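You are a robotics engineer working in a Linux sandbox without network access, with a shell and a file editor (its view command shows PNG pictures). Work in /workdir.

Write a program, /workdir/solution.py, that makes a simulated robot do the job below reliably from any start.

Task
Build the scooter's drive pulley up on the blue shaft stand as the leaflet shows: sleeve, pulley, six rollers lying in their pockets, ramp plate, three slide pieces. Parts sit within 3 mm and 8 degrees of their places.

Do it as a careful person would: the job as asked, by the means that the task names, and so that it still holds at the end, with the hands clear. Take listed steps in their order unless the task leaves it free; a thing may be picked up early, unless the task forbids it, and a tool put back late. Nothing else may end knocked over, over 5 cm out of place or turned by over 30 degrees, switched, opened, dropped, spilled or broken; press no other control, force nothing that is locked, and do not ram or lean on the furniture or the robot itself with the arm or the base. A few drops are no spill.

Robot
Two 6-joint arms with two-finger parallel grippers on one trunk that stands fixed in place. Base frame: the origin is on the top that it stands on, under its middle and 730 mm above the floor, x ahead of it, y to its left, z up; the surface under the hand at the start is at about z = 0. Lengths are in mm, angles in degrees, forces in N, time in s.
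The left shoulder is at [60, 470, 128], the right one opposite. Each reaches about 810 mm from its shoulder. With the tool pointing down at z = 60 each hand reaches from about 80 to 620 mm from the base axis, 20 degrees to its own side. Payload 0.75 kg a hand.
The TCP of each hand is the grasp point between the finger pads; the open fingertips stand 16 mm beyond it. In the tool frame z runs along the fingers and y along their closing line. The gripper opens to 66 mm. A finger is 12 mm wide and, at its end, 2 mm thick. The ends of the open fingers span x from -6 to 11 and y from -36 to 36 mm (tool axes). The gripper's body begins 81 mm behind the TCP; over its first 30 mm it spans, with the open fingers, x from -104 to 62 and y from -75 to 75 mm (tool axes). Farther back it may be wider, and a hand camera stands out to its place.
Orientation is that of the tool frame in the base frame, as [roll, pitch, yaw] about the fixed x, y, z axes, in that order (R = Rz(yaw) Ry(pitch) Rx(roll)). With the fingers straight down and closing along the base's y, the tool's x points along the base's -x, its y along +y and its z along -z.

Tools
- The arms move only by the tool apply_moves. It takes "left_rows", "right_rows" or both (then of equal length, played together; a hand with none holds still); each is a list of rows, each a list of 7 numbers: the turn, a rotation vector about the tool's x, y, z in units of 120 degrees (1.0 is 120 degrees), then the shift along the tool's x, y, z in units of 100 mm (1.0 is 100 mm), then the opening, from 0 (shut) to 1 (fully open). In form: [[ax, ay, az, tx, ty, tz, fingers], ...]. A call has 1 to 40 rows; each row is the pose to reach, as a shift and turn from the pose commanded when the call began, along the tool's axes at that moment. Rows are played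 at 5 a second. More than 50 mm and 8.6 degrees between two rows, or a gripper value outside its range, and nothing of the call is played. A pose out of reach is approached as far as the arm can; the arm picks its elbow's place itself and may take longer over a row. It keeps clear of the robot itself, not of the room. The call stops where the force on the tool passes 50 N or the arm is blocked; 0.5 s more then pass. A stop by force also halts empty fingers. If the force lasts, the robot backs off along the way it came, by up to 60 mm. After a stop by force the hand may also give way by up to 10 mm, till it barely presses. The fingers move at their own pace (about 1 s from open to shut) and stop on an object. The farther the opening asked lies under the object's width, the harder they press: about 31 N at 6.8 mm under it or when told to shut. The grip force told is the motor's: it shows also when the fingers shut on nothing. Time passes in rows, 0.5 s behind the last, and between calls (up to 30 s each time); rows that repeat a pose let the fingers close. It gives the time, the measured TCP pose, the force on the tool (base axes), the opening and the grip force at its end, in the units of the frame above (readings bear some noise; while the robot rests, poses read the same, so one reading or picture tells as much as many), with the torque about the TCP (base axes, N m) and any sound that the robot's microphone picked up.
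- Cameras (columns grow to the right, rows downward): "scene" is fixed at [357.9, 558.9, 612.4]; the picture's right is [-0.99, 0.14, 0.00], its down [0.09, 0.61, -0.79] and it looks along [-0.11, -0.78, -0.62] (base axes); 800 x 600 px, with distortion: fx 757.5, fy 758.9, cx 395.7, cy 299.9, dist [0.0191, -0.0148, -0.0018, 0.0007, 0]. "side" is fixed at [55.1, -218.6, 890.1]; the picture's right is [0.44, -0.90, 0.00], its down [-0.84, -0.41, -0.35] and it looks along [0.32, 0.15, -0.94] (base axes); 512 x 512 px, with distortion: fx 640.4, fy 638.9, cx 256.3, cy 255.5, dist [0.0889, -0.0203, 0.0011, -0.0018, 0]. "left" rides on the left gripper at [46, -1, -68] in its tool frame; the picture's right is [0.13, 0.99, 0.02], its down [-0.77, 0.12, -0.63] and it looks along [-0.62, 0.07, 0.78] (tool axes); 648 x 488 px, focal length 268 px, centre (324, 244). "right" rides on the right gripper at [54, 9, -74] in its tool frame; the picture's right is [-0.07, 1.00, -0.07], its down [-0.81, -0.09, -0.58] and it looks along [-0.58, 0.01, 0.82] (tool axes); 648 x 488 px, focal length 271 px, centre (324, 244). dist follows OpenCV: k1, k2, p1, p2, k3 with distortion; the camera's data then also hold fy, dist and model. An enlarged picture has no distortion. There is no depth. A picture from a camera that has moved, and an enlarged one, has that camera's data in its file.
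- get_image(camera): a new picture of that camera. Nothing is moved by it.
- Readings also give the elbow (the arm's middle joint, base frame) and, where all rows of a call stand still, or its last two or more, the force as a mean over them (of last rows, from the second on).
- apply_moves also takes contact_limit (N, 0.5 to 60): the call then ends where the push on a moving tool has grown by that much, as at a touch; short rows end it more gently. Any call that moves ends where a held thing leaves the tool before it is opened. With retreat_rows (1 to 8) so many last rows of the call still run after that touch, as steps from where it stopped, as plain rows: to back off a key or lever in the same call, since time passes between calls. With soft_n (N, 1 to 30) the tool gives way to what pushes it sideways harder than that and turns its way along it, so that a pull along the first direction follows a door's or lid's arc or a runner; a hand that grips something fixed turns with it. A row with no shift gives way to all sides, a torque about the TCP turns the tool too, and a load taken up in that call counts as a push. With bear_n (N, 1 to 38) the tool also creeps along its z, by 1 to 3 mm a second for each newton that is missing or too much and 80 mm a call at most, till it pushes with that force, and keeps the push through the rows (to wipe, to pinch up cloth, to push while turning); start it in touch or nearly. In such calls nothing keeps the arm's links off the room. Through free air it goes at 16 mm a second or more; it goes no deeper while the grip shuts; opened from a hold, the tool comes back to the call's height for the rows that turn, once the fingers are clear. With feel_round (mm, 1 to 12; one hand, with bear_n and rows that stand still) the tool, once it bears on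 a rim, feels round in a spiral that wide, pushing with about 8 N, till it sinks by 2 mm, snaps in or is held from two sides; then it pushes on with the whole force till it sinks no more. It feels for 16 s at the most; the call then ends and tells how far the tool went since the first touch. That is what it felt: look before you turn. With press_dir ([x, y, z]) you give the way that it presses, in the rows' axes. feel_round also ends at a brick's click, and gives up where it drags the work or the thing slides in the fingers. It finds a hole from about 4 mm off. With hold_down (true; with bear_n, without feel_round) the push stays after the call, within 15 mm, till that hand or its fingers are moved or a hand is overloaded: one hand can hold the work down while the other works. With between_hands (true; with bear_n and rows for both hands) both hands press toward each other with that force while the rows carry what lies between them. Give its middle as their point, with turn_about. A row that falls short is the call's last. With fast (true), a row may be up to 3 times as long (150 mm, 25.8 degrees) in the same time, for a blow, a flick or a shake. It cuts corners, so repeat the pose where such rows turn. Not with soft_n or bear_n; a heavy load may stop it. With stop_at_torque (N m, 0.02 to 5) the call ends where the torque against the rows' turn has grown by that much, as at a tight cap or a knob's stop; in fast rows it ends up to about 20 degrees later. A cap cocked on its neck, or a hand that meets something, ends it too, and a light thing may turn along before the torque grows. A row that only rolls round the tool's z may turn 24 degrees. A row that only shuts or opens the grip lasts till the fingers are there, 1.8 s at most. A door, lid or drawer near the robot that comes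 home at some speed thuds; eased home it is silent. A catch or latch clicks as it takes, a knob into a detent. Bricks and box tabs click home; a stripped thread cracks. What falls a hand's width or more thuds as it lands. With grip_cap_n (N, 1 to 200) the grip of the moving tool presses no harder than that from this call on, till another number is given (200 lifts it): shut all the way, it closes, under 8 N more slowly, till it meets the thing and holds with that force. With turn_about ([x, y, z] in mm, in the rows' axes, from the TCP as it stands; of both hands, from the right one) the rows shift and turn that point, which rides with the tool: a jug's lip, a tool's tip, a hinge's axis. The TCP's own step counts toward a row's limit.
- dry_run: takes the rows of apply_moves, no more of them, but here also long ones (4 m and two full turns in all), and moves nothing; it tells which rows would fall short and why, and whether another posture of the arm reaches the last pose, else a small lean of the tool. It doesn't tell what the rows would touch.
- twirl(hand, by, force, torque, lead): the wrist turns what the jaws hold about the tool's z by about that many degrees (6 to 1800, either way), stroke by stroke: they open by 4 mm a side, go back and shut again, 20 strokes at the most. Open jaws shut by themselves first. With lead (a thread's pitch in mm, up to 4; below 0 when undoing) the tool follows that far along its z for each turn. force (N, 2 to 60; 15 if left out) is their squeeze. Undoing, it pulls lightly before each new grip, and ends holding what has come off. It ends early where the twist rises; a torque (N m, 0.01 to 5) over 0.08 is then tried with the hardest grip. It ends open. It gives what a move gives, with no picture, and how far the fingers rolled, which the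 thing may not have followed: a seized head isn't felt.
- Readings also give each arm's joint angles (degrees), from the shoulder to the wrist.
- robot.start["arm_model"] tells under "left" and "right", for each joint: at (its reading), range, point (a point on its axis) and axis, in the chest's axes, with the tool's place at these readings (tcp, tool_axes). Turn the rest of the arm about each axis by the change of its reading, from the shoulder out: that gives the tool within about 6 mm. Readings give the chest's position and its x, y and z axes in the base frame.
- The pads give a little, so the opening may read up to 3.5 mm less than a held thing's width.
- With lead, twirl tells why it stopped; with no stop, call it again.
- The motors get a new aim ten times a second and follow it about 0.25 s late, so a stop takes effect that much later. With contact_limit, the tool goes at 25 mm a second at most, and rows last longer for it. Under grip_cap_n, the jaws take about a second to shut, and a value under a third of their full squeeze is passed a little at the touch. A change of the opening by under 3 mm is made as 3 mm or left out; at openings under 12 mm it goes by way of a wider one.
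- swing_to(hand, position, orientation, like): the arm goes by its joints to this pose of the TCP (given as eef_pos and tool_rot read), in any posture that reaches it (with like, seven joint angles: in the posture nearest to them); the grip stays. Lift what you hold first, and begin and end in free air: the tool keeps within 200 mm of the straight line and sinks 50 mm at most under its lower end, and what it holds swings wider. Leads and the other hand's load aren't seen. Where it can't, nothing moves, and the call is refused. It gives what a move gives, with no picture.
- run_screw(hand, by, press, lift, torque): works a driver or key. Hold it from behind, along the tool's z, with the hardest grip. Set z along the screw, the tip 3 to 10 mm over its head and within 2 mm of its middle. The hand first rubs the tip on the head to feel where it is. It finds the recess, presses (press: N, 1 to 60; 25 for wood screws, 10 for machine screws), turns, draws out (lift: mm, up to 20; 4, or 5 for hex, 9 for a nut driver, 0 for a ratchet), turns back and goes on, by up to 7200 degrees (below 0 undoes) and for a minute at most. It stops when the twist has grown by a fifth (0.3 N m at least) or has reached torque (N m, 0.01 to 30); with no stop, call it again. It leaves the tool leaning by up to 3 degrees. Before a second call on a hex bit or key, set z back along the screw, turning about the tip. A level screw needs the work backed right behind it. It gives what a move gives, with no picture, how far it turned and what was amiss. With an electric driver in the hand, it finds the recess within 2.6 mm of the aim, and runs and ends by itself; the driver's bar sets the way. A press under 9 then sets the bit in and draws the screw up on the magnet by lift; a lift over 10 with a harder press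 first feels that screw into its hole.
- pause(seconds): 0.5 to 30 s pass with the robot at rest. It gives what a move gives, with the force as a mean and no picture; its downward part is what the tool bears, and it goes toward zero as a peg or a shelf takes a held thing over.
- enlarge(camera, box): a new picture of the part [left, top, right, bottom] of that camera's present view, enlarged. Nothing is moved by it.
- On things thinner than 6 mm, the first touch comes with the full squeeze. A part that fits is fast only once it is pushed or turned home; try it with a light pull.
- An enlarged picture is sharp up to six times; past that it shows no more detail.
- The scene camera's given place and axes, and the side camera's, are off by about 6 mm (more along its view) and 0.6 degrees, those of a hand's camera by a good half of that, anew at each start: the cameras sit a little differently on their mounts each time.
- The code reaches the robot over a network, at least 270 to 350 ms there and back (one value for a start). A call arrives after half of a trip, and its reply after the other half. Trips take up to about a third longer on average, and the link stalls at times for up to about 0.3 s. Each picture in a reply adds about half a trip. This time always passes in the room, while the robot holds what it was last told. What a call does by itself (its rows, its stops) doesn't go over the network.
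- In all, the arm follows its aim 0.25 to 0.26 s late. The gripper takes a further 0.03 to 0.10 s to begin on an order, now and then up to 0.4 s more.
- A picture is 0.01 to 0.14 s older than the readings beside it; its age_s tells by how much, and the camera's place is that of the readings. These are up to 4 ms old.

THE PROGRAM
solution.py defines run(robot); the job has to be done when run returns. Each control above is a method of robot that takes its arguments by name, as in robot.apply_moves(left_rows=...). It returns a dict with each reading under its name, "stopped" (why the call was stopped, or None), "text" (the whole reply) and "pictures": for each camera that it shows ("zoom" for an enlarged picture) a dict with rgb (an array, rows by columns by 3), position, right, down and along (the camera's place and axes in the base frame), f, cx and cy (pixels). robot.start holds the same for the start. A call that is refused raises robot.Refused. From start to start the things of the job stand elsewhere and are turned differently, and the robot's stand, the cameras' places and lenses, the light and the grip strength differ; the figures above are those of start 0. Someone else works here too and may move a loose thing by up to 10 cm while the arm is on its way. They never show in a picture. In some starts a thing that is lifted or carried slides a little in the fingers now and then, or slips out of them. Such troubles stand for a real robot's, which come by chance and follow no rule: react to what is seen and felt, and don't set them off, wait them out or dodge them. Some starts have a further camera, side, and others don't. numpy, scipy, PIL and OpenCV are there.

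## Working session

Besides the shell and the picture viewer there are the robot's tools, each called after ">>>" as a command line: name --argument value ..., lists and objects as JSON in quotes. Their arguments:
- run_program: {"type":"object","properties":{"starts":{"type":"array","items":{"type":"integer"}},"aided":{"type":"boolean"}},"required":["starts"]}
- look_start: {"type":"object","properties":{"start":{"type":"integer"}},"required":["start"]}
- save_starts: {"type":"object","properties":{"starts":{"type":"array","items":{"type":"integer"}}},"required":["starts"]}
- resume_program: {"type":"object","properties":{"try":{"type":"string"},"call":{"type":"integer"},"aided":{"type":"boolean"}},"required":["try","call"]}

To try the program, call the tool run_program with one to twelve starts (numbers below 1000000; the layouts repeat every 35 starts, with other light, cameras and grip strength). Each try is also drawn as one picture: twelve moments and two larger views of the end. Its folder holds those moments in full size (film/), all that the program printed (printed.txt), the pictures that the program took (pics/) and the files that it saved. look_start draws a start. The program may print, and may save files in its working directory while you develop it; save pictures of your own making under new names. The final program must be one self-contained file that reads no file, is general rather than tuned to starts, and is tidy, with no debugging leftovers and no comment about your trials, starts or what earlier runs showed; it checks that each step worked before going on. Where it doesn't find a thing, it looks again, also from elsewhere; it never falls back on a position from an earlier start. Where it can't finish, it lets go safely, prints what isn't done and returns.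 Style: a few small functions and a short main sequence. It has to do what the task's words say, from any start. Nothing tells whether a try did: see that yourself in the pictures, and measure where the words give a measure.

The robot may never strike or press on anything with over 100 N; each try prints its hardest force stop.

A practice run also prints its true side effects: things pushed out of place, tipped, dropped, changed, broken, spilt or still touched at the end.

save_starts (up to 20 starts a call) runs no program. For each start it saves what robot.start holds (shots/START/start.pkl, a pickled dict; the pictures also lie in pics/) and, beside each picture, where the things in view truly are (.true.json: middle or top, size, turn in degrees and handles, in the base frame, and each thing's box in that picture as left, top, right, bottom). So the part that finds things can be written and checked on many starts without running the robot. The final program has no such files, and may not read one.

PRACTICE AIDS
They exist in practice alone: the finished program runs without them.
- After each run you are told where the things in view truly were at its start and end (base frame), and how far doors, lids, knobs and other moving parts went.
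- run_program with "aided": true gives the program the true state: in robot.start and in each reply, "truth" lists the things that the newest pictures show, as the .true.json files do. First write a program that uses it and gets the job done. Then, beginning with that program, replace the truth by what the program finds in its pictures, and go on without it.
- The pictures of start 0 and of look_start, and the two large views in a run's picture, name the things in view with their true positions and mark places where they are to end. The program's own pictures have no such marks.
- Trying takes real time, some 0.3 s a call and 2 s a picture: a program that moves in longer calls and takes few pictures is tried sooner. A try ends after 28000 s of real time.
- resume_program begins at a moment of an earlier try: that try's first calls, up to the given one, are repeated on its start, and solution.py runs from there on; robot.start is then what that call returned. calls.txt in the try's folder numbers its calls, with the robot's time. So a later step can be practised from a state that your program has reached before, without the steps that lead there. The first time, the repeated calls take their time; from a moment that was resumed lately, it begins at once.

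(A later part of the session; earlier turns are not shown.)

```bash
cd /workdir && cat src/c_vision.py src/d_find.py src/e_arm.py
```

```text
# ---------------------------------------------------------------- fitting shapes to pictures

class View:
    """A picture, the pose of its camera, and a mask of what the hand hides in it."""

    def __init__(self, rgb, f, middle, T, free=None):
        self.rgb, self.f, self.middle, self.T, self.eye = rgb, f, middle, T, T[:3, 3]
        self.tone = cv2.GaussianBlur(16 * np.sqrt(self.rgb.astype(np.float32) + 4), (0, 0), 0.9)
        self.free = np.ones(self.rgb.shape[:2], np.float32) if free is None else free
        dx, dy = (cv2.Sobel(self.tone, -1, k, 1 - k) / 8 for k in (1, 0))
        power = (dx * dx + dy * dy).sum(2)
        self.grain = max(0.8, float(np.sqrt(np.percentile(power, 35))))
        self.slant = np.dstack([(dx * dx - dy * dy).sum(2), 2 * (dx * dy).sum(2)])
        self.slant /= (power + (4 * self.grain) ** 2)[..., None]
        self.soft_slant = cv2.GaussianBlur(self.slant, (0, 0), 0.7) * self.free[..., None]

    def reduced(self, point, detail):
        """A smaller copy, with so many pixels to the mm at a point."""
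        k = min(1, detail * length(point - self.eye) / self.f)
        rgb, free = (cv2.resize(image, None, fx=k, fy=k, interpolation=cv2.INTER_AREA) for image in (self.rgb, self.free))
        return View(rgb, self.f * k, (self.middle + 0.5) * k - 0.5, self.T, free)

    def pixels(self, points):
        p = apply(inverse(self.T), points)
        return self.middle + self.f * p[..., :2] / np.maximum(p[..., 2:], 1)

    def point(self, pixel, z):
        """Where the ray through a pixel comes to a height."""
        ray = self.T[:3, :3] @ np.r_[(pixel - self.middle) / self.f, 1]
        return self.eye + ray * (z - self.eye[2]) / min(ray[2], -1e-3)

    def hide(self, points):
        hull = cv2.convexHull(self.pixels(np.reshape(points, (-1, 3))).round().astype(np.int32))
        cv2.fillConvexPoly(self.free, hull, 0)
        cv2.polylines(self.free, [hull], True, 0, 5)
        self.soft_slant *= self.free[..., None]

    def hide_all(self, parts):
        for part in parts:
            self.hide(part.outline())

    def shows(self, pixels):
        return sample(self.free, pixels) > 0.99

    def trace(self, edges):
        """The middles of edge pieces in the picture, and their normals."""
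        ends = self.pixels(edges)
        return ends.mean(-2), unit(ends[..., 1, :] - ends[..., 0, :])[..., ::-1] * [-1, 1]

    def edge_offsets(self, spots, normals, reach):
        """How far along its normal each spot is from a likely edge; nan where there is none."""
        steps = np.arange(-reach - 2, reach + 3)
        across = spots[:, None] + normals[:, None] * steps[:, None]
        tone = np.mean([sample(self.tone, across + k * normals[:, None, ::-1] * [1, -1]) for k in (-1.5, 0, 1.5)], 0)
        slope = length(tone[:, 2:] - tone[:, :-2]) / 2
        before, peak, after = slope[:, :-2], slope[:, 1:-1], slope[:, 2:]
        found = (peak > before) & (peak >= after) & (peak > 1.8 * self.grain)
        found &= self.shows(across[:, 2:-2])
        offsets = steps[2:-2] + found * (before - after) / np.minimum(before - 2 * peak + after, -1e-6) / 2
        best = (found * np.sqrt(peak) * np.exp(-1.4 * (offsets / reach) ** 2)).argmax(1)
        return np.where(found, offsets, np.nan)[np.arange(len(spots)), best]


def sample(image, pixels):
    """The image's values at an array of pixels; 0 outside it."""
    count = pixels.size // 2
    padded = np.resize(np.float32(pixels), (count // 256 + 1, 256, 2))
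    values = cv2.remap(image, padded, None, cv2.INTER_LINEAR).reshape(-1, *image.shape[2:])
    return values[:count].reshape(pixels.shape[:-1] + image.shape[2:])


def doubled(normals):
    """Directions at twice their angle, so that opposite ones agree."""
    return np.stack([normals[..., 0] ** 2 - normals[..., 1] ** 2, 2 * normals[..., 0] * normals[..., 1]], -1)


def certainty(shift, turn, axes=np.eye(3)):
    """The information matrix of a pose with these spreads along and about some axes."""
    both = np.kron(np.eye(2), axes)
    return both @ np.diag(np.r_[np.ones(3) * shift, np.ones(3) * turn] ** -2.0) @ both.T


def agreement(view, edges, shifts):
    """For each shift of some edges, how well the picture's edges run along them."""
    scores = []
    for some in np.array_split(shifts, len(shifts) // 1000 + 1):
        spots, normals = view.trace(edges + some[:, None, None])
        scores.append((sample(view.soft_slant, spots) * doubled(normals)).sum((1, 2)) / max(len(edges), 30))
    return np.concatenate(scores)


def refine(stages, guess, prior, others):
    """The guess with its edges drawn onto those of a view, in ever finer stages; it has a score up to 1."""
    fit = Part(guess.shape, guess.T)
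    for view in stages:
        edges = fit.edges_seen_from(view.eye, others)
        for reach in (4, 4, 3, 3, 2, 2):
            spots, normals = view.trace(apply(fit.T, edges))
            offsets = np.nan_to_num(view.edge_offsets(spots, normals, reach), nan=1e3)
            weights = view.shows(spots) * 150 / (len(edges) + 50) / reach ** 2 / (1 + (2 * offsets / reach) ** 2) ** 2
            moved = [view.pixels(apply(nudged(fit.T, e[:3], e[3:]), edges)).mean(1) for e in np.eye(6) * 0.01]
            slopes = ((np.array(moved) - spots) * normals).sum(2) / 0.01
            fit.information = slopes * weights @ slopes.T + prior
            change = np.linalg.solve(fit.information, slopes * weights @ offsets + prior @ gap(fit.T, guess.T))
            fit.T = nudged(fit.T, change[:3], change[3:])
    scores = []
    for view in stages[-2:]:
        spots, normals = view.trace(apply(fit.T, edges))
        along = (sample(view.slant, spots) * doubled(normals)).sum(1)[view.shows(spots)]
        scores.append(along.sum() / max(len(along), 30))
    fit.score = np.mean(scores) * (colour_match(view, fit, others)[0] if fit.shape.colour else 1)
    return fit


def colour_match(view, part, others, shifts=IN_PLACE):
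    """For each shift, up to 1 as more of a part has its colour and is clear of the others."""
    inside, least, share = part.shape.colour
    points = apply(part.T, inside * Shape.scale)
    pixels = view.pixels(points + shifts[:, None])
    buried = np.any([other.contains(points + shifts[:, None]) for other in others], 0)
    right = (part.shape.tint(*cv2.split(sample(view.rgb, pixels).astype(float))) > least) & ~buried
    counted = view.shows(pixels) & (buried | ~hidden(points, view.eye, others))
    return np.minimum(1, (right & counted).sum(1) / (share * counted.sum(1) + 0.1)) ** 2


def fused(fits):
    """One part out of its fits in several views, whose cameras are each a little off."""
    weights = [np.linalg.inv(10 * np.linalg.inv(fit.information) + 0.15 * np.eye(6)) for fit in fits]
    change = np.linalg.solve(sum(weights), sum(w @ gap(fits[-1].T, fit.T) for w, fit in zip(weights, fits)))
    part = Part(fits[0].shape, nudged(fits[-1].T, change[:3], change[3:]))
    strain = sum(gap(part.T, fit.T) @ w @ gap(part.T, fit.T) for w, fit in zip(weights, fits))
    part.score, part.fits = np.mean([fit.score for fit in fits]) - strain / 1000, fits
    return part


def likely_shifts(view, guess, shifts, others):
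    """How well a part matches a view at each of many shifts."""
    scores = agreement(view, apply(guess.T, guess.edges_seen_from(view.eye, others)), shifts)
    if guess.shape.colour:
        scores *= colour_match(view, guess, others, shifts)
    return scores


def locate(views, guesses, shifts, prior, others=(), keep=3):
    """The best fit that grows out of any of the guesses, each tried at many shifts."""
    details = (1.4, 2.6, 4.5) if guesses[0].shape.radius < 20 else (1, 2, 4)
    stages = [[view.reduced(guesses[0].centre, detail) for detail in details] for view in views]
    ranked = []
    for guess in guesses:
        scores = np.array([likely_shifts(view, guess, shifts, others) for view, *_ in stages])
        for _ in range(min(3, len(shifts))):
            best = shifts[scores.argmax(1)]
            ranked.append((scores.max(1).sum(), [Part(guess.shape, nudged(guess.T, shift)) for shift in best]))
            scores[cdist(best[:, :2], shifts[:, :2]) < 2.2] = -1
    ranked.sort(key=lambda entry: -entry[0])
    fits = [fused([refine(*pair, prior, others) for pair in zip(stages, starts)]) for _, starts in ranked[:keep]]
    return max(fits, key=lambda fit: fit.score)


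# ---------------------------------------------------------------- finding things in pictures

def peaks(cells, values, least, apart, count):
    """The cells with the highest values, some way apart."""
    found, values = [], values.copy()
    while len(found) < count and len(values) and values.max() > least:
        found.append(cells[values.argmax()])
        values[length(cells - found[-1]) < apart] = least
    return found


def standing_out(view, shape, cells):
    """How much more of a shape's tint there is at each cell than on most of what shows of a ring round it."""
    tint = shape.tint(*cv2.split(cv2.GaussianBlur(view.rgb.astype(np.float32), (0, 0), 1)))
    inner, outer = (view.pixels(cells[:, None] + ring(r, 0, 12)[:, 0]) for r in (0.45 * shape.radius, shape.radius + 9))
    around_it = np.sort(np.where(view.shows(outer), sample(tint, outer), 9))
    most = np.maximum(5, 0.62 * view.shows(outer).sum(1)).astype(int)
    return (sample(tint, inner).mean(1) - around_it[np.arange(len(cells)), most]) * view.shows(inner).all(1)


def find_leaflet(views, beyond):
    """The leaflet, as the white panel whose lower edge and sides stand out most beyond a point."""
    inside, outside = (mirrored(line([0, 0, 0], [0, half, 0], [68, half, 132], count=15)).mean(1) + lift
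                       for half, lift in ((203, [2, 0, 4]), (217, [-4, 0, 0])))
    whites = [np.log(cv2.GaussianBlur(view.rgb.min(2).astype(np.float32), (0, 0), 1.5) + 10) for view in views]

    def contrast(T):
        steps = []
        for view, white in zip(views, whites):
            a, b = view.pixels(apply(T, [inside, outside]))
            steps.append(np.clip(sample(white, a) - sample(white, b), -0.3, 1) * view.shows(a) * view.shows(b))
        return np.sum(steps)

    T = pose(beyond + 170 * X)
    for xs, ys, yaws in ((span(110, 4), [0], span(14, 2)), ([0], span(120, 6), [0]), (span(6, 1), [0], span(3, 0.5))):
        T = max((T @ pose([x, y, 0], Z * yaw) for x, y, yaw in grid(xs, ys, yaws)), key=contrast)
    return Part(Leaflet, T) if contrast(T) > 10 else None


def candidates(view, shape, cells):
    """Spots on the bench where a view seems to show a shape."""
    spots = []
    if hasattr(shape, 'rim'):
        spots += peaks(cells, agreement(view, shape.rim[::2] * Shape.scale, cells), 0.22, shape.radius, 2)
    if shape.small:
        spots += peaks(cells, standing_out(view, shape, cells + 11 * Z), 0.22, 15, 8)
    return spots


def find_parts(views, shape, cells):
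    """What may be parts of a shape, resting on some cells or a board's thickness lower; the likeliest first."""
    fits, shifts = [], square(shape.height / 2 if shape.small else 6, 1.5, [0, -BOARD])
    for view in views:
        seen = cells[view.shows(view.pixels(cells)) & (unit(view.eye - cells)[:, 2] > 0.72)]
        for spot in candidates(view, shape, seen) if len(seen) else []:
            guesses = shape.lying(spot, step=20 if shape.small else 5)
            fits.append(locate([view], guesses, shifts, certainty([4, 4, 1], 2)))
            fits[-1].rank = fits[-1].score + 0.5 * (unit(view.eye - spot)[2] - 0.9)
    if shape in (Roller, Slide):
        for fit in fits:
            contrasts = sorted(standing_out(view, shape, fit.centre + square(4, 2)).max() for view in views)
            fit.rank += min(0.6, np.mean(contrasts[-2:])) - 0.4
    parts = []
    for fit in sorted(fits, key=lambda fit: -fit.rank):
        if fit.rank > 0.35 and all(length((fit.centre - part.centre)[:2]) > 15 for part in parts):
            parts.append(fit)
    return parts


# ---------------------------------------------------------------- arms

UPPER_ARM, FOREARM, WRIST, CRANK = 305.94, 300.0, 199.8, 11.31
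JOINT_RANGE = np.array([[-170, -50, 30, -120, 12, -171], [170, 67, 165, 120, 123, 171]])
FRICTION = np.array([0.26, 0.66, 0.4, 0.18, 0.05, 0.25])  # how far each moving joint trails its aim
RUN_UP = np.array([0.5, 0.5, 0.8, 0.9, 0.9, 1.0])         # a joint's travel before it runs smoothly
HAND_BODY = np.vstack([grid([-25, 35], [-75, -40, 0, 40, 75], [-81, -111]),
                       grid([-108, -60], [-25, 25], [-95, -145]), grid([40, 66], [-22, 22], [-62, -88]),
                       grid([-35, 35], [-35, 35], [-200])])


def eased(*stops, pace=1.0):
    """A smooth path of joint angles through some stops, in steps that fit in a row."""
    stops = np.array(stops)
    steps = abs(np.diff(stops, axis=0))
    rows = np.r_[0, np.maximum(steps @ [11, 11, 8, 3.5, 3.5, 0] / 36, steps.sum(1) / 6.5).cumsum()] / pace
    done = (1 - np.cos(np.linspace(0, np.pi, int(1.3 * rows[-1]) + 3)[1:])) / 2
    return np.array([np.interp(done * rows[-1], rows, joint) for joint in stops.T]).T


class Arm:
    """One arm with its gripper and camera. Joint angles and poses are the true, calibrated ones."""

    def __init__(self, robot, side):
        self.robot, self.side = robot, side
        self.shoulder = np.array([60, 470 if side == 'left' else -470, 128])
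        self.offsets = np.zeros(6)                        # true joint angles less those read
        self.sag = np.array([0, 0.25, 0.2, 0, 0.1, 0])    # read joint angles less their aims
        self.held = None                                  # the part in the fingers, in the tool frame
        self.taken_at = None                              # the hand's pose when it gripped that part
        self.read(robot.start)
        self.aim, self.opening = self.motors, OPEN
        self.first_picture = camera = robot.start['pictures'][side]
        axes = Rotation.from_matrix(np.transpose([camera[k] for k in ('right', 'down', 'along')])).as_matrix()
        self.mount = inverse(self.T) @ pose(camera['position'], axes)
        self.f, self.size = camera['f'], np.array(camera['rgb'].shape[1::-1])

    @property
    def q(self):
        return self.motors + self.offsets

    @property
    def T(self):
        return self.forward(self.q)

    def forward(self, q):
        elbow = pose(self.shoulder, Z * q[0]) @ pose(turn=Y * (q[1] + CRANK)) @ pose(Z * UPPER_ARM, Y * (q[2] - CRANK))
        return elbow @ pose(Z * FOREARM, Z * q[3]) @ pose(turn=Y * q[4]) @ pose(Z * WRIST, Z * q[5])

    def joints(self, T):
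        wrist = T[:3, 3] - WRIST * T[:3, 2] - self.shoulder
        bend = np.arccos(np.clip((wrist @ wrist - UPPER_ARM ** 2 - FOREARM ** 2) / (2 * UPPER_ARM * FOREARM), -1, 1))
        stoop = angle(wrist, Z) - heading([UPPER_ARM + FOREARM * np.cos(bend), FOREARM * np.sin(bend)])
        q = [heading(wrist), stoop - CRANK, np.degrees(bend) + CRANK]
        R = (inverse(pose(turn=Z * q[0]) @ pose(turn=Y * (q[1] + q[2]))) @ T)[:3, :3]
        return np.array(q + [heading(R[:, 2]), angle(R[:, 2], Z), heading([-R[2, 0], R[2, 1]])])

    def slack(self, T):
        """How many degrees the tightest joint has to spare at a pose; below 0 if out of reach."""
        motors = self.joints(T) - self.offsets
        return min((motors - JOINT_RANGE[0]).min(), (JOINT_RANGE[1] - motors).min())

    def read(self, reply):
        turn = Rotation.from_euler('xyz', reply[self.side + '_tool_rot'], degrees=True).as_matrix()
        self.motors = self.joints(pose(reply[self.side + '_eef_pos'], turn))
        self.width = reply[self.side + '_gripper_width']

    def send(self, aims):
        """Plays aims for the motors."""
        steps = []
        for a, b in zip([self.aim, *aims], aims):
            step = gap(self.forward(a), self.forward(b))
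            steps += list(np.linspace(a, b, int(max(length(step[:3]) / 45, length(step[3:]) / 8.2)) + 2)[1:])
        for some in np.array_split(steps, (len(steps) + 39) // 40):
            moves = [gap(np.eye(4), inverse(self.forward(self.aim)) @ self.forward(aim)) for aim in some]
            rows = [np.r_[move[3:] / 120, move[:3] / 100, self.opening / OPEN].tolist() for move in moves]
            reply = self.robot.apply_moves(**{self.side + '_rows': rows})
            held_width = self.width
            self.read(reply)
            self.aim, cut_short = some[-1], reply['stopped'] or 'out of reach' in reply['text']
            if cut_short:
                self.aim_here(reply)
            if self.held and (self.width < 5 or 'left the tool' in reply['text']):
                self.release(held_width)
                raise Trouble('it has slipped out of the fingers')
            if cut_short:
                raise Trouble('a move was cut short')

    def aim_here(self, reply):
        """Gives the robot a known aim again, since rows count from the last one."""
        self.aim = np.clip(self.motors - self.sag, *JOINT_RANGE)
        T = self.forward(self.aim)
        angles = Rotation.from_matrix(T[:3, :3]).as_euler('xyz', degrees=True)
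        with contextlib.suppress(self.robot.Refused):
            self.read(self.robot.swing_to(hand=self.side, position=T[:3, 3].tolist(), orientation=angles.tolist(),
                                          like=reply[self.side + '_joint angles']))

    def drive(self, path, learn=0.7):
        """Follows joint angles, aiming ahead by the friction, and puts a share of the miss down to sag."""
        at, way, aims = self.q, np.zeros(6), []
        aim = np.clip(self.aim, self.motors - self.sag - FRICTION, self.motors - self.sag + FRICTION)
        for q in path:
            moving = abs(q - at) > 0.03
            way, at = np.where(moving, np.sign(q - at), way), np.where(moving, q, at)
            aim = np.where(moving, q - self.offsets - self.sag + way * FRICTION, aim)
            aims.append(aim)
        self.send(aims + [aim])
        self.sag = self.sag + learn * abs(way) * np.clip(self.q - at, -1.5, 1.5)

    def straight(self, A, B):
        """Joint angles along the straight way between two poses."""
        step = gap(A, B)
        shares = np.linspace(0, 1, int(length(step) / 10) + 2)
        return [self.joints(nudged(A, share * step[:3], share * step[3:])) for share in shares]

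    def slide_to(self, T, pace=0.6, learn=0):
        self.drive(eased(*self.straight(self.T, T), pace=pace), learn)

    def arrive(self, T, side, learn):
        """Comes to a pose from one side, with a run-up for each joint so that it ends repeatably."""
        start = nudged(T, side)
        last = self.straight(start, T)
        back = last[0] - np.where(last[-1] < last[0] - 0.03, -RUN_UP, RUN_UP)
        self.drive([*eased(*self.straight(self.T, start), back, pace=0.7), *eased(back, *last, pace=0.4)], learn)

    def grip(self, opening):
        self.opening = min(opening, OPEN)
        self.send([self.aim] * 2)

    def release(self, width):
        self.held = None
        self.grip(width + 9)

    def view(self, picture):
        middle = np.array([picture['cx'], picture['cy']]) - 0.5
        view = View(picture['rgb'], picture['f'], middle, self.T @ self.mount)
        for side in (1, -1):
            view.hide(apply(self.T, finger(self.width) * [1, side, 1]))
        return view

    def look(self, points=None):
        """A new view from the hand's camera, enlarged to some points if they are given."""
        if points is None:
            return self.view(self.robot.get_image(camera=self.side)['pictures'][self.side])
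        p = apply(inverse(self.T @ self.mount), points)
        pixels = np.clip(self.size / 2 + self.f * p[:, :2] / np.maximum(p[:, 2:], 1), 0, self.size)
        half = self.size / 2 * max(1 / 6, *(np.ptp(pixels, axis=0) / self.size))
        middle = np.clip((pixels.min(0) + pixels.max(0)) / 2, half, self.size - half)
        box = np.r_[middle - half, middle + half].round().astype(int).tolist()
        return self.view(self.robot.enlarge(camera=self.side, box=box)['pictures']['zoom'])
```

```bash
cd /workdir && cat src/f_bench.py src/g_calib.py src/h_plan.py
```

```text
# ---------------------------------------------------------------- the bench: free room and ways through it

class Room:
    """The free space over the bench, with each part taken for a round column."""

    def __init__(self, bench, but=None):
        self.level, self.leaflet = bench.level, bench.leaflet
        self.parts = [part for part in bench.loose + bench.assembly() if part is not but]
        self.middles = np.reshape([part.centre[:2] for part in self.parts], (-1, 2))
        self.radii = np.array([length((part.outline() - part.centre)[:, :2]).max() for part in self.parts])
        self.tops = np.array([part.outline()[:, 2].max() for part in self.parts])

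    def from_leaflet(self, points):
        return Leaflet.distance(apply(inverse(self.leaflet.T), points)).min() if self.leaflet else np.inf

    def from_parts(self, points):
        return np.maximum(length(points[:, None, :2] - self.middles) - self.radii, points[:, 2:] - self.tops).min(0)

    def around(self, points):
        trunk = np.maximum(length(points[:, :2]) - 55, points[:, 2] - 330).min()
        return min(points[:, 2].min() - self.level, trunk, self.from_leaflet(points), *self.from_parts(points))

    def for_hand(self, arm, T):
        load = [arm.held.outline()[::4]] if arm.held else []
        return self.around(apply(T, np.vstack([HAND_BODY, mirrored(finger(arm.opening)), *load])))

    def touches(self, points):
        return any(part.contains(points).any() for part, apart in zip(self.parts, self.from_parts(points)) if apart < 1)


class Bench:
    """Both arms, and what is known of the things before them."""

    def __init__(self, robot):
        self.arms = [Arm(robot, 'left'), Arm(robot, 'right')]
        self.working = None
        self.stand = self.leaflet = None
        self.loose = []      # parts that lie about
        self.spots = []      # flat, empty spots that both hands reach, the best first
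        self.built = []      # parts on the stand, posed in the stand's frame
        self.failures = []   # places at which a part was not found or could not be taken

    @property
    def level(self):
        """The height of the board's top."""
        return self.stand.T[2, 3] if self.stand else 0

    def assembly(self):
        return [self.stand] + [Part(p.shape, self.stand.T @ p.T) for p in self.built] if self.stand else []

    def on_stand(self, part):
        return bool(length((part.centre - self.stand.centre)[:2]) < Stand.radius)

    def failures_at(self, part):
        return sum(length((part.centre - place)[:2]) < 12 for place in self.failures)

    def landmark(self):
        """What best shows the assembly's place: the pulley with all that rides on it, once it is on."""
        parts = self.assembly()
        for pulley in (part for part in parts if part.shape is Pulley):
            riders = [Part(part.shape, inverse(pulley.T) @ part.T) for part in parts if part is not pulley]
            return Part(laden(Pulley, riders), pulley.T)
        return Part(SleevedStand if self.built else Stand, self.stand.T)

    def travel(self, arm, T):
        """Takes a hand through free air to a pose, with the other one out of its way."""
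        if self.working is not arm:
            self.park(self.arms[arm is self.arms[0]])
            self.working = arm
        self.swing(arm, arm.joints(T))

    def park(self, arm):
        self.swing(arm, np.r_[-12 * np.sign(arm.shoulder[1]), -5, 85, 0, 95, arm.q[5]])

    def swing(self, arm, goal):
        """Goes to joint angles, raised at the shoulder on the way as far as is needed."""
        ends, room = np.array([arm.q, goal]), Room(self)
        wanted = min(22, *[room.for_hand(arm, arm.forward(q)) - 2 for q in ends])
        paths = [eased(ends[0], *(ends - [0, lift, 0, 0, 0, 0]), goal) for lift in (0, 3, 6, 10, 15, 22, 30)]
        arm.drive(max(paths, key=lambda path: min(wanted, *[room.for_hand(arm, arm.forward(q)) for q in path])))

    def viewpoints(self, arm, point, distance, margin=15):
        """Poses of a hand from which its camera sees a point clear of the fingers."""
        eye, room = arm.mount[:3, 3], Room(self)
        seen = pose(-eye - distance * unit(TIP + 24 * X - eye))
        poses = [pose(point, Z * yaw) @ pose(turn=Y * (180 + lean)) @ seen
                 for yaw, lean in grid(range(0, 360, 20), span(40, 10))]
        return [T for T in poses if arm.slack(T) > 1 and room.for_hand(arm, T) > margin]

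    def visit(self, point, distance, arms=None, earlier=()):
        """Brings a camera over a point, or aside from earlier views of it. Gives that arm."""
        def effort(arm, T):
            sight = apply(T, arm.mount[:3, 3]) - point
            aside = sum(3 * max(0, 32 - angle(sight, view.eye - point)) for view in earlier)
            return angle(sight, Z) + aside + abs(arm.joints(T) - arm.q).sum() / 8 + 15 * (arm is not self.working)

        for arm in self.arms:
            arm.opening = arm.opening if arm.held else OPEN
        choices = [(arm, T) for arm in arms or self.arms for T in self.viewpoints(arm, point, distance)]
        if not choices:
            raise Trouble('no camera can get there')
        arm, T = min(choices, key=lambda choice: effort(*choice))
        self.travel(arm, T)
        return arm


# ---------------------------------------------------------------- calibration and survey

def sight_stand(view, near):
    """The stand's pose in a view whose camera may be several degrees off."""
    rough = locate([view], [Part(Stand, pose(near))], square(40, 2, span(16, 8)), certainty(10, 4))
    tilted = [Part(Stand, pose(apply(rough.T, Z * 9), [*tilt, 0]) @ pose(Z * -9)) for tilt in grid(span(8, 2), span(8, 2))]
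    return locate([view], tilted, square(1, 1, span(3, 3)), certainty(10, 4))


def find_stand(bench):
    """Looks over the bench for the blue stand. Gives the view that shows it."""
    cells = grid(np.arange(100, 480, 4), span(280, 4), [bench.level])
    for x, y in ((270, 0), (270, 140), (270, -140), (170, 0), (350, 0)):
        view = bench.visit(np.array([x, y, bench.level]), 330).look()
        for spot in peaks(cells, standing_out(view, Stand, cells + 10 * Z), 0.2, 80, 2):
            stand = sight_stand(view, spot)
            if stand.score > 0.55 and angle(stand.T[:3, 2], Z) < 12:
                bench.stand = Part(Stand, pose([*stand.T[:2, 3], bench.level]))
                return view
    raise Trouble('the stand is not to be seen')


def varied_postures(bench, arm, count):
    """Joint angles, as unlike each other as can be, from which a camera sees the stand."""
    centre = bench.stand.centre - 12 * Z
    qs = np.array([arm.joints(T) for T in bench.viewpoints(arm, centre, 200, 35)
                   if angle(apply(T, arm.mount[:3, 3]) - centre, Z) < 33])
    if len(qs) < count:
        raise Trouble('the stand is out of reach')
    chosen = [qs[qs[:, 5].argmin()]]
    while len(chosen) < count:
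        chosen.append(qs[np.min([length((qs - q) * [3, 3, 3, 3, 3, 1]) for q in chosen], 0).argmax()])
    return sorted(chosen, key=lambda q: -q[5] * arm.q[5])


def sight_from_all_sides(bench, arm):
    """The stand, with the motors' angles, from several postures, and the fingertips, all in the camera's frame."""
    sightings, pictures = [], []
    for q in varied_postures(bench, arm, 5):
        bench.travel(arm, arm.forward(q))
        view = arm.look()
        stand = sight_stand(view, bench.stand.T[:3, 3])
        pictures.append(view.rgb)
        if stand.score > 0.55:
            sightings.append((arm.motors, inverse(view.T) @ stand.T))
    still = View(np.mean(pictures, 0), view.f, view.middle, arm.mount)
    fingers = locate([still], [Part(Fingers, pose())], square(11, 1, span(12, 2)), certainty(10, 0.3))
    return sightings, apply(inverse(arm.mount) @ fingers.T, TIP)


def solve_calibration(bench, seen_by_arms):
    """Finds the joint offsets, camera mounts, size factor and stand's place that explain all sightings."""
    def misfit(x):
        terms = [x[24:25] / 5]
        for arm, own, (sightings, tips) in zip(bench.arms, x[:24].reshape(2, 12), seen_by_arms):
            mount = nudged(arm.mount, own[6:9], own[9:])
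            terms += [own / np.r_[1.5, 0.8, 0.8, 3, 3, 3, 4, 4, 4, 0.35, 0.35, 0.35],
                      (apply(mount, tips) - TIP) / 0.3]
            for motors, seen in sightings:
                T = arm.forward(motors + own[:6]) @ mount @ pose(seen[:3, 3] * (1 + x[24] / 100), seen[:3, :3])
                terms += [(apply(T, Z * 10) - Z * 10 - x[25:]) / [0.4, 0.4, 0.6], T[:2, 2] / 0.006]
        return np.concatenate(terms)

    x = least_squares(misfit, np.r_[np.zeros(25), bench.stand.T[:3, 3]]).x
    result = least_squares(misfit, x, loss='cauchy', f_scale=2)
    return result.x, np.mean(abs(result.fun) < 4)


def calibrate(bench, pictures):
    """Finds the stand and the leaflet, and calibrates both arms on the stand."""
    views = [arm.view(pictures[arm.side]) for arm in bench.arms]
    for _ in range(3):
        views.append(find_stand(bench))
        bench.leaflet = find_leaflet(views, bench.stand.T[:3, 3] - BOARD * Z)
        seen_by_arms = [sight_from_all_sides(bench, arm) for arm in bench.arms]
        x, agreeing = solve_calibration(bench, seen_by_arms)
        if agreeing > 0.92 and all(len(sightings) > 3 for sightings, _ in seen_by_arms):
            for arm, own in zip(bench.arms, x[:24].reshape(2, 12)):
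                arm.offsets, arm.mount = own[:6], nudged(arm.mount, own[6:9], own[9:])
            Shape.scale, bench.stand.T = 1 + x[24] / 100, pose(x[25:])
            return
    raise Trouble('the views of the stand do not agree')


def cover(bench, cells, start):
    """Views that between them show nearly all of some cells of the bench from above."""
    views, halo = [], np.vstack([ring(22, 0, 6)[:, 0], 36 * Z])
    for arm in sorted(bench.arms, key=lambda arm: arm is not bench.working):
        while len(mine := cells[cells[:, 1] * arm.shoulder[1] > 0]) > 6:
            crowd = (length(mine[:, None] - mine) < 115).sum(1)
            target = mine[np.argsort(-crowd + length(mine - start) / 25)[0]]
            cells = cells[length(cells - target) > 45]
            with contextlib.suppress(Trouble):
                views.append(bench.visit(target, 280, [arm]).look())
                shown = views[-1].shows(views[-1].pixels(cells[:, None] + halo)).all(1)
                cells = cells[~shown | (unit(views[-1].eye - cells)[:, 2] < 0.76)]
    return views


def flat_spots(views, cells):
    """The cells in the order of how plain their surroundings look."""
    roughness = np.zeros(len(cells))
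    for view in views:
        pixels = view.pixels(cells[:, None] + square(24, 1.5))
        shown = view.shows(pixels).all(1) & (unit(view.eye - cells)[:, 2] > 0.7)
        roughness = np.maximum(roughness, shown * np.percentile(length(sample(view.soft_slant, pixels)), 98, axis=1))
    return cells[np.argsort(np.where(roughness > 0, roughness, 2) + length(cells - 130 * X) / 1000)]


def survey(bench, wanted, wider=0):
    """Finds the leaflet, so many loose parts of each shape, and spots on which to set a part down."""
    foot = bench.stand.T[:3, 3]

    def cells(step):
        spots = grid(np.arange(100 - wider / 4, 550 + wider / 2, step), foot[1] + span(280 + wider, step), foot[2:])
        return spots[apply(inverse(bench.leaflet.T), spots)[:, 0] < wider / 2] if bench.leaflet else spots

    views = cover(bench, cells(20), foot + wider * X)
    bench.leaflet = find_leaflet(views, foot - BOARD * Z) or bench.leaflet
    bench.loose, known = [], [bench.leaflet] * bool(bench.leaflet) + bench.assembly()
    for shape in (Pulley, Plate, Roller, Sleeve, Slide):
        for view in views:
            view.hide_all(known)
        found = find_parts(views, shape, cells(2)) if wanted[shape] else []
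        known = sorted(found, key=lambda part: 0.2 * bench.failures_at(part) - part.rank)[:wanted[shape]]
        bench.loose += known
    bench.spots = flat_spots(views, grid(np.arange(120, 400, 15), span(75, 15), foot[2:]))


# ---------------------------------------------------------------- choosing a hand and a grip

Hold = collections.namedtuple('Hold', 'T width cost fitting')    # the tool in a part's frame
Stance = collections.namedtuple('Stance', 'cost T opening')      # a part's pose as a hold takes it or leaves it
Move = collections.namedtuple('Move', 'cost arm hold start end final')
COST = operator.attrgetter('cost')


@functools.cache
def holds(shape):
    """All the ways of holding a shape. Only those across its first grip's width can fit it."""
    found = []
    for axis, width, middle, depths in shape.grips:
        turns = [0] if axis is Z and not shape.period else range(0, 360, 10)
        for sign, turn, depth in itertools.product((1, -1), turns, depths):
            T = pose(middle * Shape.scale, swing(Y, sign * axis)) @ pose(turn=Y * turn) @ pose(Z * depth - TIP)
            found.append(Hold(T, width * Shape.scale, 0.4 * (depths[0] - depth), width == shape.grips[0][1]))
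    return found


def above(bench, held, T):
    """The pose over T at which the held part clears the shaft."""
    return nudged(T, Z * (bench.level + Stand.height + 14 - apply(T, held.outline())[:, 2].min()))


def tightness(room, T, width, floor):
    """How nearly a hand at T, open a little more than a width, touches anything; and that opening."""
    body = room.around(apply(T, HAND_BODY))
    choices = []
    for spare in (12, 7):
        fingers = [apply(T, mirrored(finger(width + spare, margin))) for margin in (0, 1.2, 3)]
        gaps = np.array([body - 4, room.from_leaflet(fingers[0]) - 2, 3 * (fingers[0][:, 2].min() - floor)])
        if gaps.min() > 0:
            scrapes = sum(cost for cost, points in zip((8, 1.5, 0.5), fingers) if room.touches(points))
            choices.append((scrapes + np.maximum(0, 1.5 - gaps / 4).sum() + (12 - spare) / 10, width + spare))
        if body < 4 or choices and choices[0][0] <= 0.5:
            break
    return min(choices, default=(np.inf, 0))


def stances(bench, room, shape, poses, fitting=False, least_slack=2):
    """For each arm and hold, the easiest stance at a part that lies in one of some poses."""
    best = {}
    floor = Part(shape, poses[0]).outline()[:, 2].min()
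    for same, (index, hold) in itertools.product([T for P in poses for T in shape.alike(P)], enumerate(holds(shape))):
        T = same @ hold.T
        if T[2, 2] > -0.55 or abs(T[2, 1]) > 0.5 or fitting and not hold.fitting:
            continue
        before = above(bench, Part(shape, inverse(hold.T)), T) if fitting else T @ pose(-STAND_OFF * Z)
        slacks = {arm: min(arm.slack(before), arm.slack(nudged(T, 20 * Z)))
                  for arm in bench.arms if arm.slack(T) > least_slack}
        if max(slacks.values(), default=0) < least_slack or room.around(apply(before, HAND_BODY)) < 6:
            continue
        cost, opening = tightness(room, T, hold.width, floor)
        cost += (angle(T[:3, 2], -Z) / 25) ** 2 + 10 * T[2, 1] ** 2 + hold.cost / 2
        for arm, slack in slacks.items():
            stance = Stance(cost + max(0, 1.5 - slack / 6), same, opening)
            if slack >= least_slack and stance.cost < best.get((arm, index), [np.inf])[0]:
                best[arm, index] = stance
    return best


def easiest(shape, starts, ends, extra=0, final=False):
    """The easiest move between two sets of stances."""
    moves = [Move(starts[key].cost + ends[key].cost + extra, key[0], holds(shape)[key[1]], starts[key], ends[key], final)
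             for key in starts if key in ends]
    return min(moves, key=COST, default=Move(np.inf, *[None] * 5))


def free_spots(bench, room, shape):
    """The flat spots, those with room for a shape first."""
    return sorted(bench.spots, key=lambda spot: -min(shape.radius + 35, *room.from_parts(spot[None])))


def detour(bench, room, shape, rests, here, there, regrip):
    """The first move of the easiest way between two sets of stances that sets the part down, maybe several times."""
    spot = free_spots(bench, room, shape)[0]
    stops = [stances(bench, room, shape, [rest.T], least_slack=4) for rest in shape.lying(spot, rests, 30)]
    hops = np.array([[easiest(shape, stop, other, regrip).cost for other in [*stops, there]] for stop in stops])
    onward = hops[:, -1]
    for _ in range(4):
        onward = (hops + [*onward, 0]).min(1)
    return min((easiest(shape, here, *pair) for pair in zip(stops, onward)), key=COST)


def plan(bench, part, seats, regrip):
    """The next move that brings a part to one of the seats: straight there, or to a spot for another grip or hand."""
    shape, room = part.shape, Room(bench, part)
    here = stances(bench, Room(bench), shape, [part.T])
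    there = stances(bench, room, shape, [bench.stand.T @ seat for seat in seats], fitting=True)
    best = easiest(shape, here, there, final=True)
    if here and there and best.cost > regrip + min(map(COST, here.values())) + min(map(COST, there.values())):
        best = min(best, detour(bench, room, shape, shape.rests[:1], here, there, regrip), key=COST)
        if best.cost > 2 * regrip + 8:
            best = min(best, detour(bench, room, shape, shape.rests, here, there, regrip), key=COST)
    if not best.arm:
        raise Trouble('no hand can take it and fit it')
    return best
```

```bash
cd /workdir && cat src/i_handle.py src/j_job.py
```

```text
# ---------------------------------------------------------------- taking and placing

def shifted(part, shifts):
    return [Part(part.shape, nudged(part.T, shift)) for shift in shifts]


def turned_about(part, axis, turns):
    """Copies of a part, turned about an outer axis through its centre."""
    return [Part(part.shape, pose(part.centre, axis * turn) @ pose(-part.centre) @ part.T) for turn in turns]


def how_it_leans(views, shape, spot, others):
    """A small part at a spot, in whatever pose fits best."""
    ups = np.vstack([ring(np.sin(a), np.cos(a), round(16 * np.sin(a)))[:, 0] for a in np.arange(1, 8) * np.pi / 8])
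    fit = locate(views, shape.lying(spot, list(ups), 20), square(7.5, 1.25), certainty(5, 12), others, keep=30)
    for _ in range(2):
        guesses = [Part(shape, shape.turned(fit.T, turn)) for turn in square(10, 10, span(10, 10))]
        fit = locate(views, guesses, square(3, 1, span(3, 3)), certainty(5, 12), others, keep=8)
    return fit


def how_it_lies(views, shape, spot, others):
    """A small part near a spot: in one of its resting poses if that fits well, else in any."""
    fit = locate(views, shape.lying(spot), square(shape.height / 2 + 4, 1.25), certainty(5, 5), others, keep=10)
    if fit.score < 0.66:
        leaning = how_it_leans(views, shape, np.r_[fit.centre[:2], spot[2]], others)
        fit = leaning if leaning.score > fit.score + 0.03 else fit
    return locate(views, [fit], square(1, 1), certainty(4, 5), others)


def inspect(bench, part):
    """Looks closely at a small part from two sides, to learn how it lies."""
    others, views = bench.assembly() * bench.on_stand(part), []
    arms = [min(bench.arms, key=lambda arm: length(arm.shoulder - part.centre))]
    spot = np.r_[part.centre[:2], max(bench.level, part.outline()[:, 2].min())]
    while len(views) < 2:
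        arm = bench.visit(spot + 11 * Z, 150, arms, views)
        views.append(arm.look(spot + grid([-38, 38], [-38, 38], [0, 30])))
        views[-1].hide_all(other for other in others if other.shape is part.shape)
        spots = candidates(views[0].reduced(spot, 1.2), part.shape, spot + square(24, 1.5))
        if not spots:
            raise Trouble('it is no longer where it was')
        spot = min(spots, key=lambda near: length(near - spot))
    seen = how_it_lies(views, part.shape, spot - 2 * Z, others)
    if seen.score < 0.5:
        raise Trouble('it is no longer where it was')
    part.T = seen.T


def back_off(arm, shift):
    """Draws a hand straight back, as far as it reaches that way."""
    goals = [nudged(arm.T, share * shift) for share in (1, 0.75, 0.5, 0.3)]
    goal = max(goals, key=lambda T: min(0, arm.slack(T)))
    arm.slide_to(goal)


def sight_loose(view, part):
    """Where a part lies that the hand is just about to take."""
    heights, spread = ([0], 0.25) if part.shape.small else (span(8, 4), 3)
    seen = locate([view], turned_about(part, Z, span(8, 4)), square(12, 1, heights),
                  certainty([4, 4, spread], 2), keep=10)
    if seen.score < 0.5:
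        raise Trouble('it is no longer where it was')
    return part.brought_to(seen.T)


def take(bench, shape, move):
    """Looks once more from just before the part, grips it and lifts it."""
    arm, hold, part = move.arm, move.hold, Part(shape, move.start.T)
    arm.opening = move.start.opening
    bench.travel(arm, move.start.T @ hold.T @ pose(-STAND_OFF * Z))
    aim = T = sight_loose(arm.look(part.surroundings(15)), part) @ hold.T
    if min(arm.slack(T), arm.slack(nudged(T, 20 * Z))) < -2:
        raise Trouble('it is out of reach')
    for learn, good_enough in ((0.5, 1.8), (0, 2.4), (0, 3), (0, 4)):
        arm.slide_to(aim @ pose(-20 * Z), learn=learn)
        arm.slide_to(aim, pace=0.4)
        miss = gap(arm.T, T)[:3]
        if length(miss) < good_enough:
            break
        aim = nudged(aim, np.clip(0.7 * miss, -2, 2))
    if length(miss) < 4:
        arm.grip(0)
    if not -4 < arm.width - hold.width < 1.5:
        arm.grip(move.start.opening)
        back_off(arm, -STAND_OFF * T[:3, 2])
        raise Trouble('the fingers missed it')
    arm.held, arm.taken_at = Part(shape, nudged(inverse(hold.T), apply(inverse(arm.T), T[:3, 3]) * [1, 0, 1])), arm.T
    back_off(arm, 35 * Z)


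def let_go(arm, rise):
    arm.drive([arm.q], learn=0)
    arm.release(arm.width)
    back_off(arm, rise * unit(Z - arm.T[:3, 2]))


def set_down(bench, arm, T):
    """Lowers the held part till the board, or the table beside it, bears it, and lets go. Gives the part."""
    bench.travel(arm, nudged(T, 25 * Z))
    arm.slide_to(nudged(T, 7 * Z), pace=0.4)
    for depth in (4, 4 + BOARD):
        arm.slide_to(nudged(T, -depth * Z), pace=0.3)
        if arm.T[2, 3] > T[2, 3] - depth + 2.5:
            break
    bench.loose.append(Part(arm.held.shape, arm.T @ arm.held.T))
    let_go(arm, 35)
    return bench.loose[-1]


def sight_held(arm):
    """Measures how the held part sits in the fingers, where it can slide and, more rarely, swivel between the pads."""
    axes, part = arm.T[:3, :3], Part(arm.held.shape, arm.T @ arm.held.T)
    view = arm.look(part.surroundings(8))
    if part.shape.small:
        view, guesses, depths, depth, roll = View(view.rgb, view.f, view.middle, view.T), [part], [0], 0.6, 0.5
    else:
        guesses, depths, depth, roll = turned_about(part, Z, span(21, 3)), span(6, 2), 2, 3
    shifts = grid(span(8, 0.8), span(1, 0.5), depths) @ axes.T
    seen, swivelled = (locate([view], some, shifts, certainty([2, 0.5, depth], [0.5, pitch, roll], axes), keep=8)
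                       for some, pitch in ((guesses, 1.5), (turned_about(part, axes[:, 1], span(20, 4)), 4)))
    seen = swivelled if swivelled.score > seen.score + 0.07 else seen
    if seen.score < 0.4:
        raise Trouble('it sits askew in the fingers')
    arm.held.T = inverse(arm.T) @ part.brought_to(seen.T)


def sight_assembly(bench, view, reach=21, turn=60):
    """Measures where the stand is. Once the pulley is on, its ribs give the stand's frame its yaw."""
    mark, prior = bench.landmark(), certainty([4, 4, 0.5], [0.4, 0.4, 3 if turn else 0.4])
    seen = locate([view], shifted(mark, np.outer(span(3, 3), Z)), square(reach, 1.5), prior, keep=9)
    seen = locate([view], [seen] + shifted(seen, ring(2.5, 0, 6)[:, 0]), IN_PLACE, prior, keep=7)
    if turn and mark.shape.period:
        turned = locate([view], turned_about(seen, Z, span(turn, 2)), IN_PLACE, prior, keep=5)
        seen = turned if turned.score > seen.score + 0.01 else seen
    if seen.score < 0.48:
        raise Trouble('the stand is no longer where it was')
    return mark.brought_to(seen.T) @ inverse(mark.T) @ bench.stand.T


def upright(T):
    """A sighting of the stand without its tilt, kept true at the height of the work."""
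    return pose(apply(T, 50 * Z) - 50 * Z, Z * heading(T[:3, 0]))


def lookouts(bench, arm, T):
    """Poses near T from which the camera sees the assembly past the held part; one to each side of a big part."""
    view, room, mark = arm.view(arm.first_picture), Room(bench), bench.landmark()
    view.hide(apply(arm.T, arm.held.surroundings(2)))
    points = apply(mark.T, mark.edges_seen_from(mark.centre + 200 * Z).mean(1))
    sides, way = [np.arange(60, 220, 20), -np.arange(60, 220, 20)], 1000
    if arm.held.shape.small:
        sides, way, points = [span(40, 20)], 400, np.vstack([points, apply(T, arm.held.outline())])

    def merit(P):
        shown = view.shows(view.pixels(apply(arm.T @ inverse(P), points))).mean()
        return min(shown, 0.75) - length(gap(P, T)) / way + min(0, arm.slack(P) - 1, room.for_hand(arm, P) - 8)

    start, level = above(bench, arm.held, T), pose(turn=Z * heading(T[:3, 0]))
    shifts = [apply(level, grid(span(90, 15), side, [0, 20, 45, 75, 110])) for side in sides]
    best = [max((nudged(start, shift) for shift in some), key=merit) for some in shifts]
    return [P for P in best if merit(P) > 0.1]


def take_aim(bench, arm, seat):
    """Measures the assembly and the held part with the same camera. Gives the hand's pose with the part seated."""
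    sightings = []
    for T in lookouts(bench, arm, bench.stand.T @ seat @ inverse(arm.held.T)):
        bench.travel(arm, T)
        view = arm.look(bench.landmark().surroundings(8))
        view.hide(apply(arm.T, arm.held.surroundings(2)))
        with contextlib.suppress(Trouble):
            sightings.append(upright(sight_assembly(bench, view)))
    if not sightings:
        raise Trouble('the stand is no longer where it was')
    bench.stand.T = nudged(sightings[0], *gap(sightings[0], sightings[-1]).reshape(2, 3) / 2)
    sight_held(arm)
    T = bench.stand.T @ seat @ inverse(arm.held.T)
    if min(arm.slack(T), arm.slack(above(bench, arm.held, T))) < -2:
        raise Trouble('its seat is out of reach')
    return T


def hover(arm, T):
    for learn in (0.5, 0.4, 0.3):
        arm.arrive(T, 10 * Z, learn)
        if length(gap(arm.T, T)[:2]) < 1:
            break


def sink(arm, T):
    """Lowers the held part in short, gentle steps till it is at T or catches. Gives how far short it is."""
    short = arm.T[2, 3] - T[2, 3]
    for _ in range(14):
        arm.slide_to(nudged(T, max(-3, short - 8) * Z), pace=0.3)
        before, short = short, arm.T[2, 3] - T[2, 3]
        if short < 1 or before - short < 2:
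            break
    return short


def likeliest(misses):
    """Where beside its measured place a seat most likely is, given where the part has caught and which way it must go."""
    spots = square(4.5, 0.25)
    odds = (1 + (length(spots) / 2) ** 2) ** -2
    for miss, way in misses:
        odds[length(spots - miss) < 1.1] *= 0.1
        odds[(spots - miss) @ way < -0.1] *= 0.15
    return spots[(np.exp(-(cdist(spots, spots) / 1.1) ** 2) @ odds).argmax()]


def fit_in(bench, arm, seat, depth):
    """Puts the held part into its seat. Where it catches, it is lifted, aimed anew and tried a little to one side."""
    misses, shape = [], arm.held.shape
    while len(misses) < 6:
        T = take_aim(bench, arm, seat)
        aim = nudged(T, likeliest(misses))
        bench.travel(arm, nudged(above(bench, arm.held, aim), 2 * Z))
        hover(arm, nudged(aim, (depth * Shape.scale + 5) * Z))
        short = sink(arm, aim)
        if short < min(3 + 1.5 * len(misses), 6):
            bench.built.append(Part(shape, seat))
            return let_go(arm, 45)
        outward = (shape is Slide) * (1 if 8 < short < 14.5 else -1)    # at that height its leg stands on the plate
        misses.append((gap(T, arm.T)[:3] * [1, 1, 0], outward * (bench.stand.T @ seat)[:3, 0]))
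        arm.slide_to(above(bench, arm.held, arm.T))
    raise Jam('it does not go in')


# ---------------------------------------------------------------- the job

# seats: in the stand's frame; depth: how far a part sinks from its first touch; turn: how far
# it may be turned in its seat; release: where, from its seat, it is let go
Step = collections.namedtuple('Step', 'name shape seats depth turn release', defaults=[7, (0, 0, 0)])
STEPS = [
    Step('sleeve', Sleeve, [pose(12 * Z)], 53),
    Step('pulley', Pulley, [pose(12 * Z)], 53),
    Step('rollers', Roller, [pose(turn=Z * yaw) @ pose([29, 7.5, 34.75], X * 90) for yaw in range(30, 360, 60)],
         18, release=(1.8, 4.8, 0)),
    Step('ramp plate', Plate, [pose(48 * Z)], 17, turn=2.5),
    Step('slide pieces', Slide, [pose(turn=Z * yaw) @ pose([41.2, 0, 38]) for yaw in (0, 120, 240)], 18),
]


def sized(T):
    return pose(T[:3, 3] * Shape.scale, T[:3, :3])


def sight_step(bench, step, view, **search):
    """Measures where the stand is, whether it bears the expected parts of a step, none of them or all."""
    earlier = [part for part in bench.built if part.shape is not step.shape]
    for built in (bench.built, earlier, earlier + [Part(step.shape, sized(seat)) for seat in step.seats]):
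        supposed = copy.copy(bench)
        supposed.built = [Part(UncheckedPlate, p.T) if p.shape is step.shape is Plate else p for p in built]
        with contextlib.suppress(Trouble):
            return sight_assembly(supposed, view, **search)
    raise Trouble('the stand is not to be seen')


def views_of_assembly(bench, step, earlier):
    """Two new close views, their cameras posed by the assembly itself. If that has moved, it is searched for."""
    views = []
    for _ in range(5):
        arm = bench.visit(bench.stand.centre + 15 * Z, 185, earlier=earlier + views)
        view = arm.look(apply(bench.stand.T, np.vstack([ring(70, 0), ring(62, 62)])[:, 0]))
        try:
            frame = sight_step(bench, step, view, turn=0 if views else 60)
        except Trouble:
            views, view = [], bench.visit(bench.stand.centre, 300, earlier=[view]).look()
            bench.stand.T = upright(sight_step(bench, step, view, reach=130))
            continue
        bench.stand.T = bench.stand.T if views else upright(frame)
        views.append(View(view.rgb, view.f, view.middle, bench.stand.T @ inverse(frame) @ view.T, view.free))
        if len(views) == 2:
            return views
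    raise Trouble('the stand is not to be seen')


def find_stray(bench, step, views):
    """A part of a step that lies on the assembly but not in a seat, in a list."""
    others = bench.assembly()
    for view in views:
        view.hide_all(part for part in others if part.shape is step.shape)
    heights = Part(step.shape, sized(step.seats[0])).outline()[:, 2].min() + np.arange(8, step.depth, 8)
    cells = bench.stand.T[:3, 3] + square(54, 2, heights)
    strays = find_parts([views[0].reduced(cells.mean(0), 1.5)], step.shape, cells)[:2]
    if step.shape.small:
        strays = [how_it_lies(views, step.shape, part.centre - 10 * Z, others) for part in strays]
    return [part for part in strays if bench.on_stand(part) and part.score > 0.6 + 0.05 * bench.failures_at(part)][:1]


def is_filled(bench, step, seat, views):
    """Whether a part sits in a seat as it should. None can sit too low."""
    ideal = Part(step.shape, bench.stand.T @ seat)
    others = [part for part in bench.assembly() if part.shape is not step.shape]
    seen = locate(views, turned_about(ideal, Z, span(6, 3)), square(2, 1), certainty(1.5, 2), others)
    shift, turn = seen.misfit(nudged(ideal.T, np.minimum(0, seen.centre - ideal.centre) * Z))
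    return seen.score > (0.3 if step.shape.colour else 0.5) and shift < 2.7 and turn < step.turn


def empty_seats(bench, step):
    """Notes which of a step's seats are filled, and gives the others. Where one seems wrongly empty, it looks again."""
    absent = parts = [Part(step.shape, sized(seat)) for seat in step.seats]
    views = []
    for _ in range(3):
        views += views_of_assembly(bench, step, views)
        absent = [part for part in absent if not is_filled(bench, step, part.T, views[-2:])]
        if len(absent) <= missing(bench)[step.shape]:
            break
    bench.built = [part for part in bench.built if part.shape is not step.shape]
    bench.built += [part for part in parts if part not in absent]
    if len(absent) > sum(part.shape is step.shape for part in bench.loose):
        bench.loose += find_stray(bench, step, views[:2])
    return [part.T for part in absent]


def missing(bench):
    return {step.shape: len(step.seats) - sum(part.shape is step.shape for part in bench.built) for step in STEPS}


def next_part(bench, shape):
    """A loose part: one astray on the stand, else the one with the most room. It is searched for if none is known."""
    for wider in (0, 60, 140, None):
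        parts = [part for part in bench.loose if part.shape is shape]
        if parts:
            return max(parts, key=lambda p: (bench.on_stand(p), min(Room(bench, p).from_parts(p.centre[None]))))
        if wider is None:
            raise Trouble('none is to be seen')
        survey(bench, missing(bench), wider)


def bring(bench, step, seats):
    """Brings one part to an empty seat, by way of a free spot where it needs another grip or hand."""
    part = next_part(bench, step.shape)
    if step.shape is Pulley:
        seats = [seats[0] @ pose(turn=Z * yaw) for yaw in range(0, 60, 15)]
    for regrip in (4, 6, 8, 12, 20):
        try:
            if step.shape.small:
                inspect(bench, part)
            move = plan(bench, part, [seat @ pose(step.release) for seat in seats], regrip)
            take(bench, step.shape, move)
        except Trouble:
            bench.failures.append(part.centre)
            raise
        finally:
            bench.loose.remove(part)
        if move.final:
            return fit_in(bench, move.arm, inverse(bench.stand.T) @ move.end.T, step.depth)
        part = set_down(bench, move.arm, move.end.T @ inverse(move.arm.held.T))


def way_out(bench, arm):
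    """Where a hand can leave its part: where it came from, unless that was on the stand."""
    part = Part(arm.held.shape, arm.taken_at @ arm.held.T)
    places = [nudged(arm.taken_at, spot - np.r_[part.centre[:2], part.outline()[:, 2].min()])
              for spot in free_spots(bench, Room(bench), part.shape) if bench.on_stand(part)]
    return next((T for T in places if min(arm.slack(T), arm.slack(nudged(T, 25 * Z))) > 2), arm.taken_at)


def free_hands(bench):
    """Raises the hands, and sets down what they still hold."""
    for arm in bench.arms:
        with contextlib.suppress(Trouble):
            back_off(arm, max(0, bench.level + 130 - arm.T[2, 3]) * Z)
        with contextlib.suppress(Trouble):
            if arm.held:
                set_down(bench, arm, way_out(bench, arm))


def assemble(bench):
    """Works through the steps. Where a step's first part jams, the step before it is checked again."""
    done = 0
    for _ in range(45):
        step = STEPS[done]
        try:
            if seats := empty_seats(bench, step):
                bring(bench, step, seats)
            else:
                done += 1
        except Trouble as trouble:
            print(f'{step.name}: {trouble}')
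            free_hands(bench)
            if isinstance(trouble, Jam) and len(seats) == len(step.seats) and not any(map(bench.on_stand, bench.loose)):
                done = max(done - 1, 0)
        if done == len(STEPS):
            return


def run(robot):
    bench = Bench(robot)
    try:
        calibrate(bench, robot.start['pictures'])
        survey(bench, missing(bench))
        assemble(bench)
    except (Trouble, robot.Refused) as trouble:
        print('Stopped:', trouble)
    free_hands(bench)
    for arm in bench.arms:
        with contextlib.suppress(Trouble):
            bench.park(arm)
    undone = [step.name for step in STEPS if missing(bench)[step.shape]]
    print('Not done: ' + ', '.join(undone) if undone else 'The pulley is built.')
```

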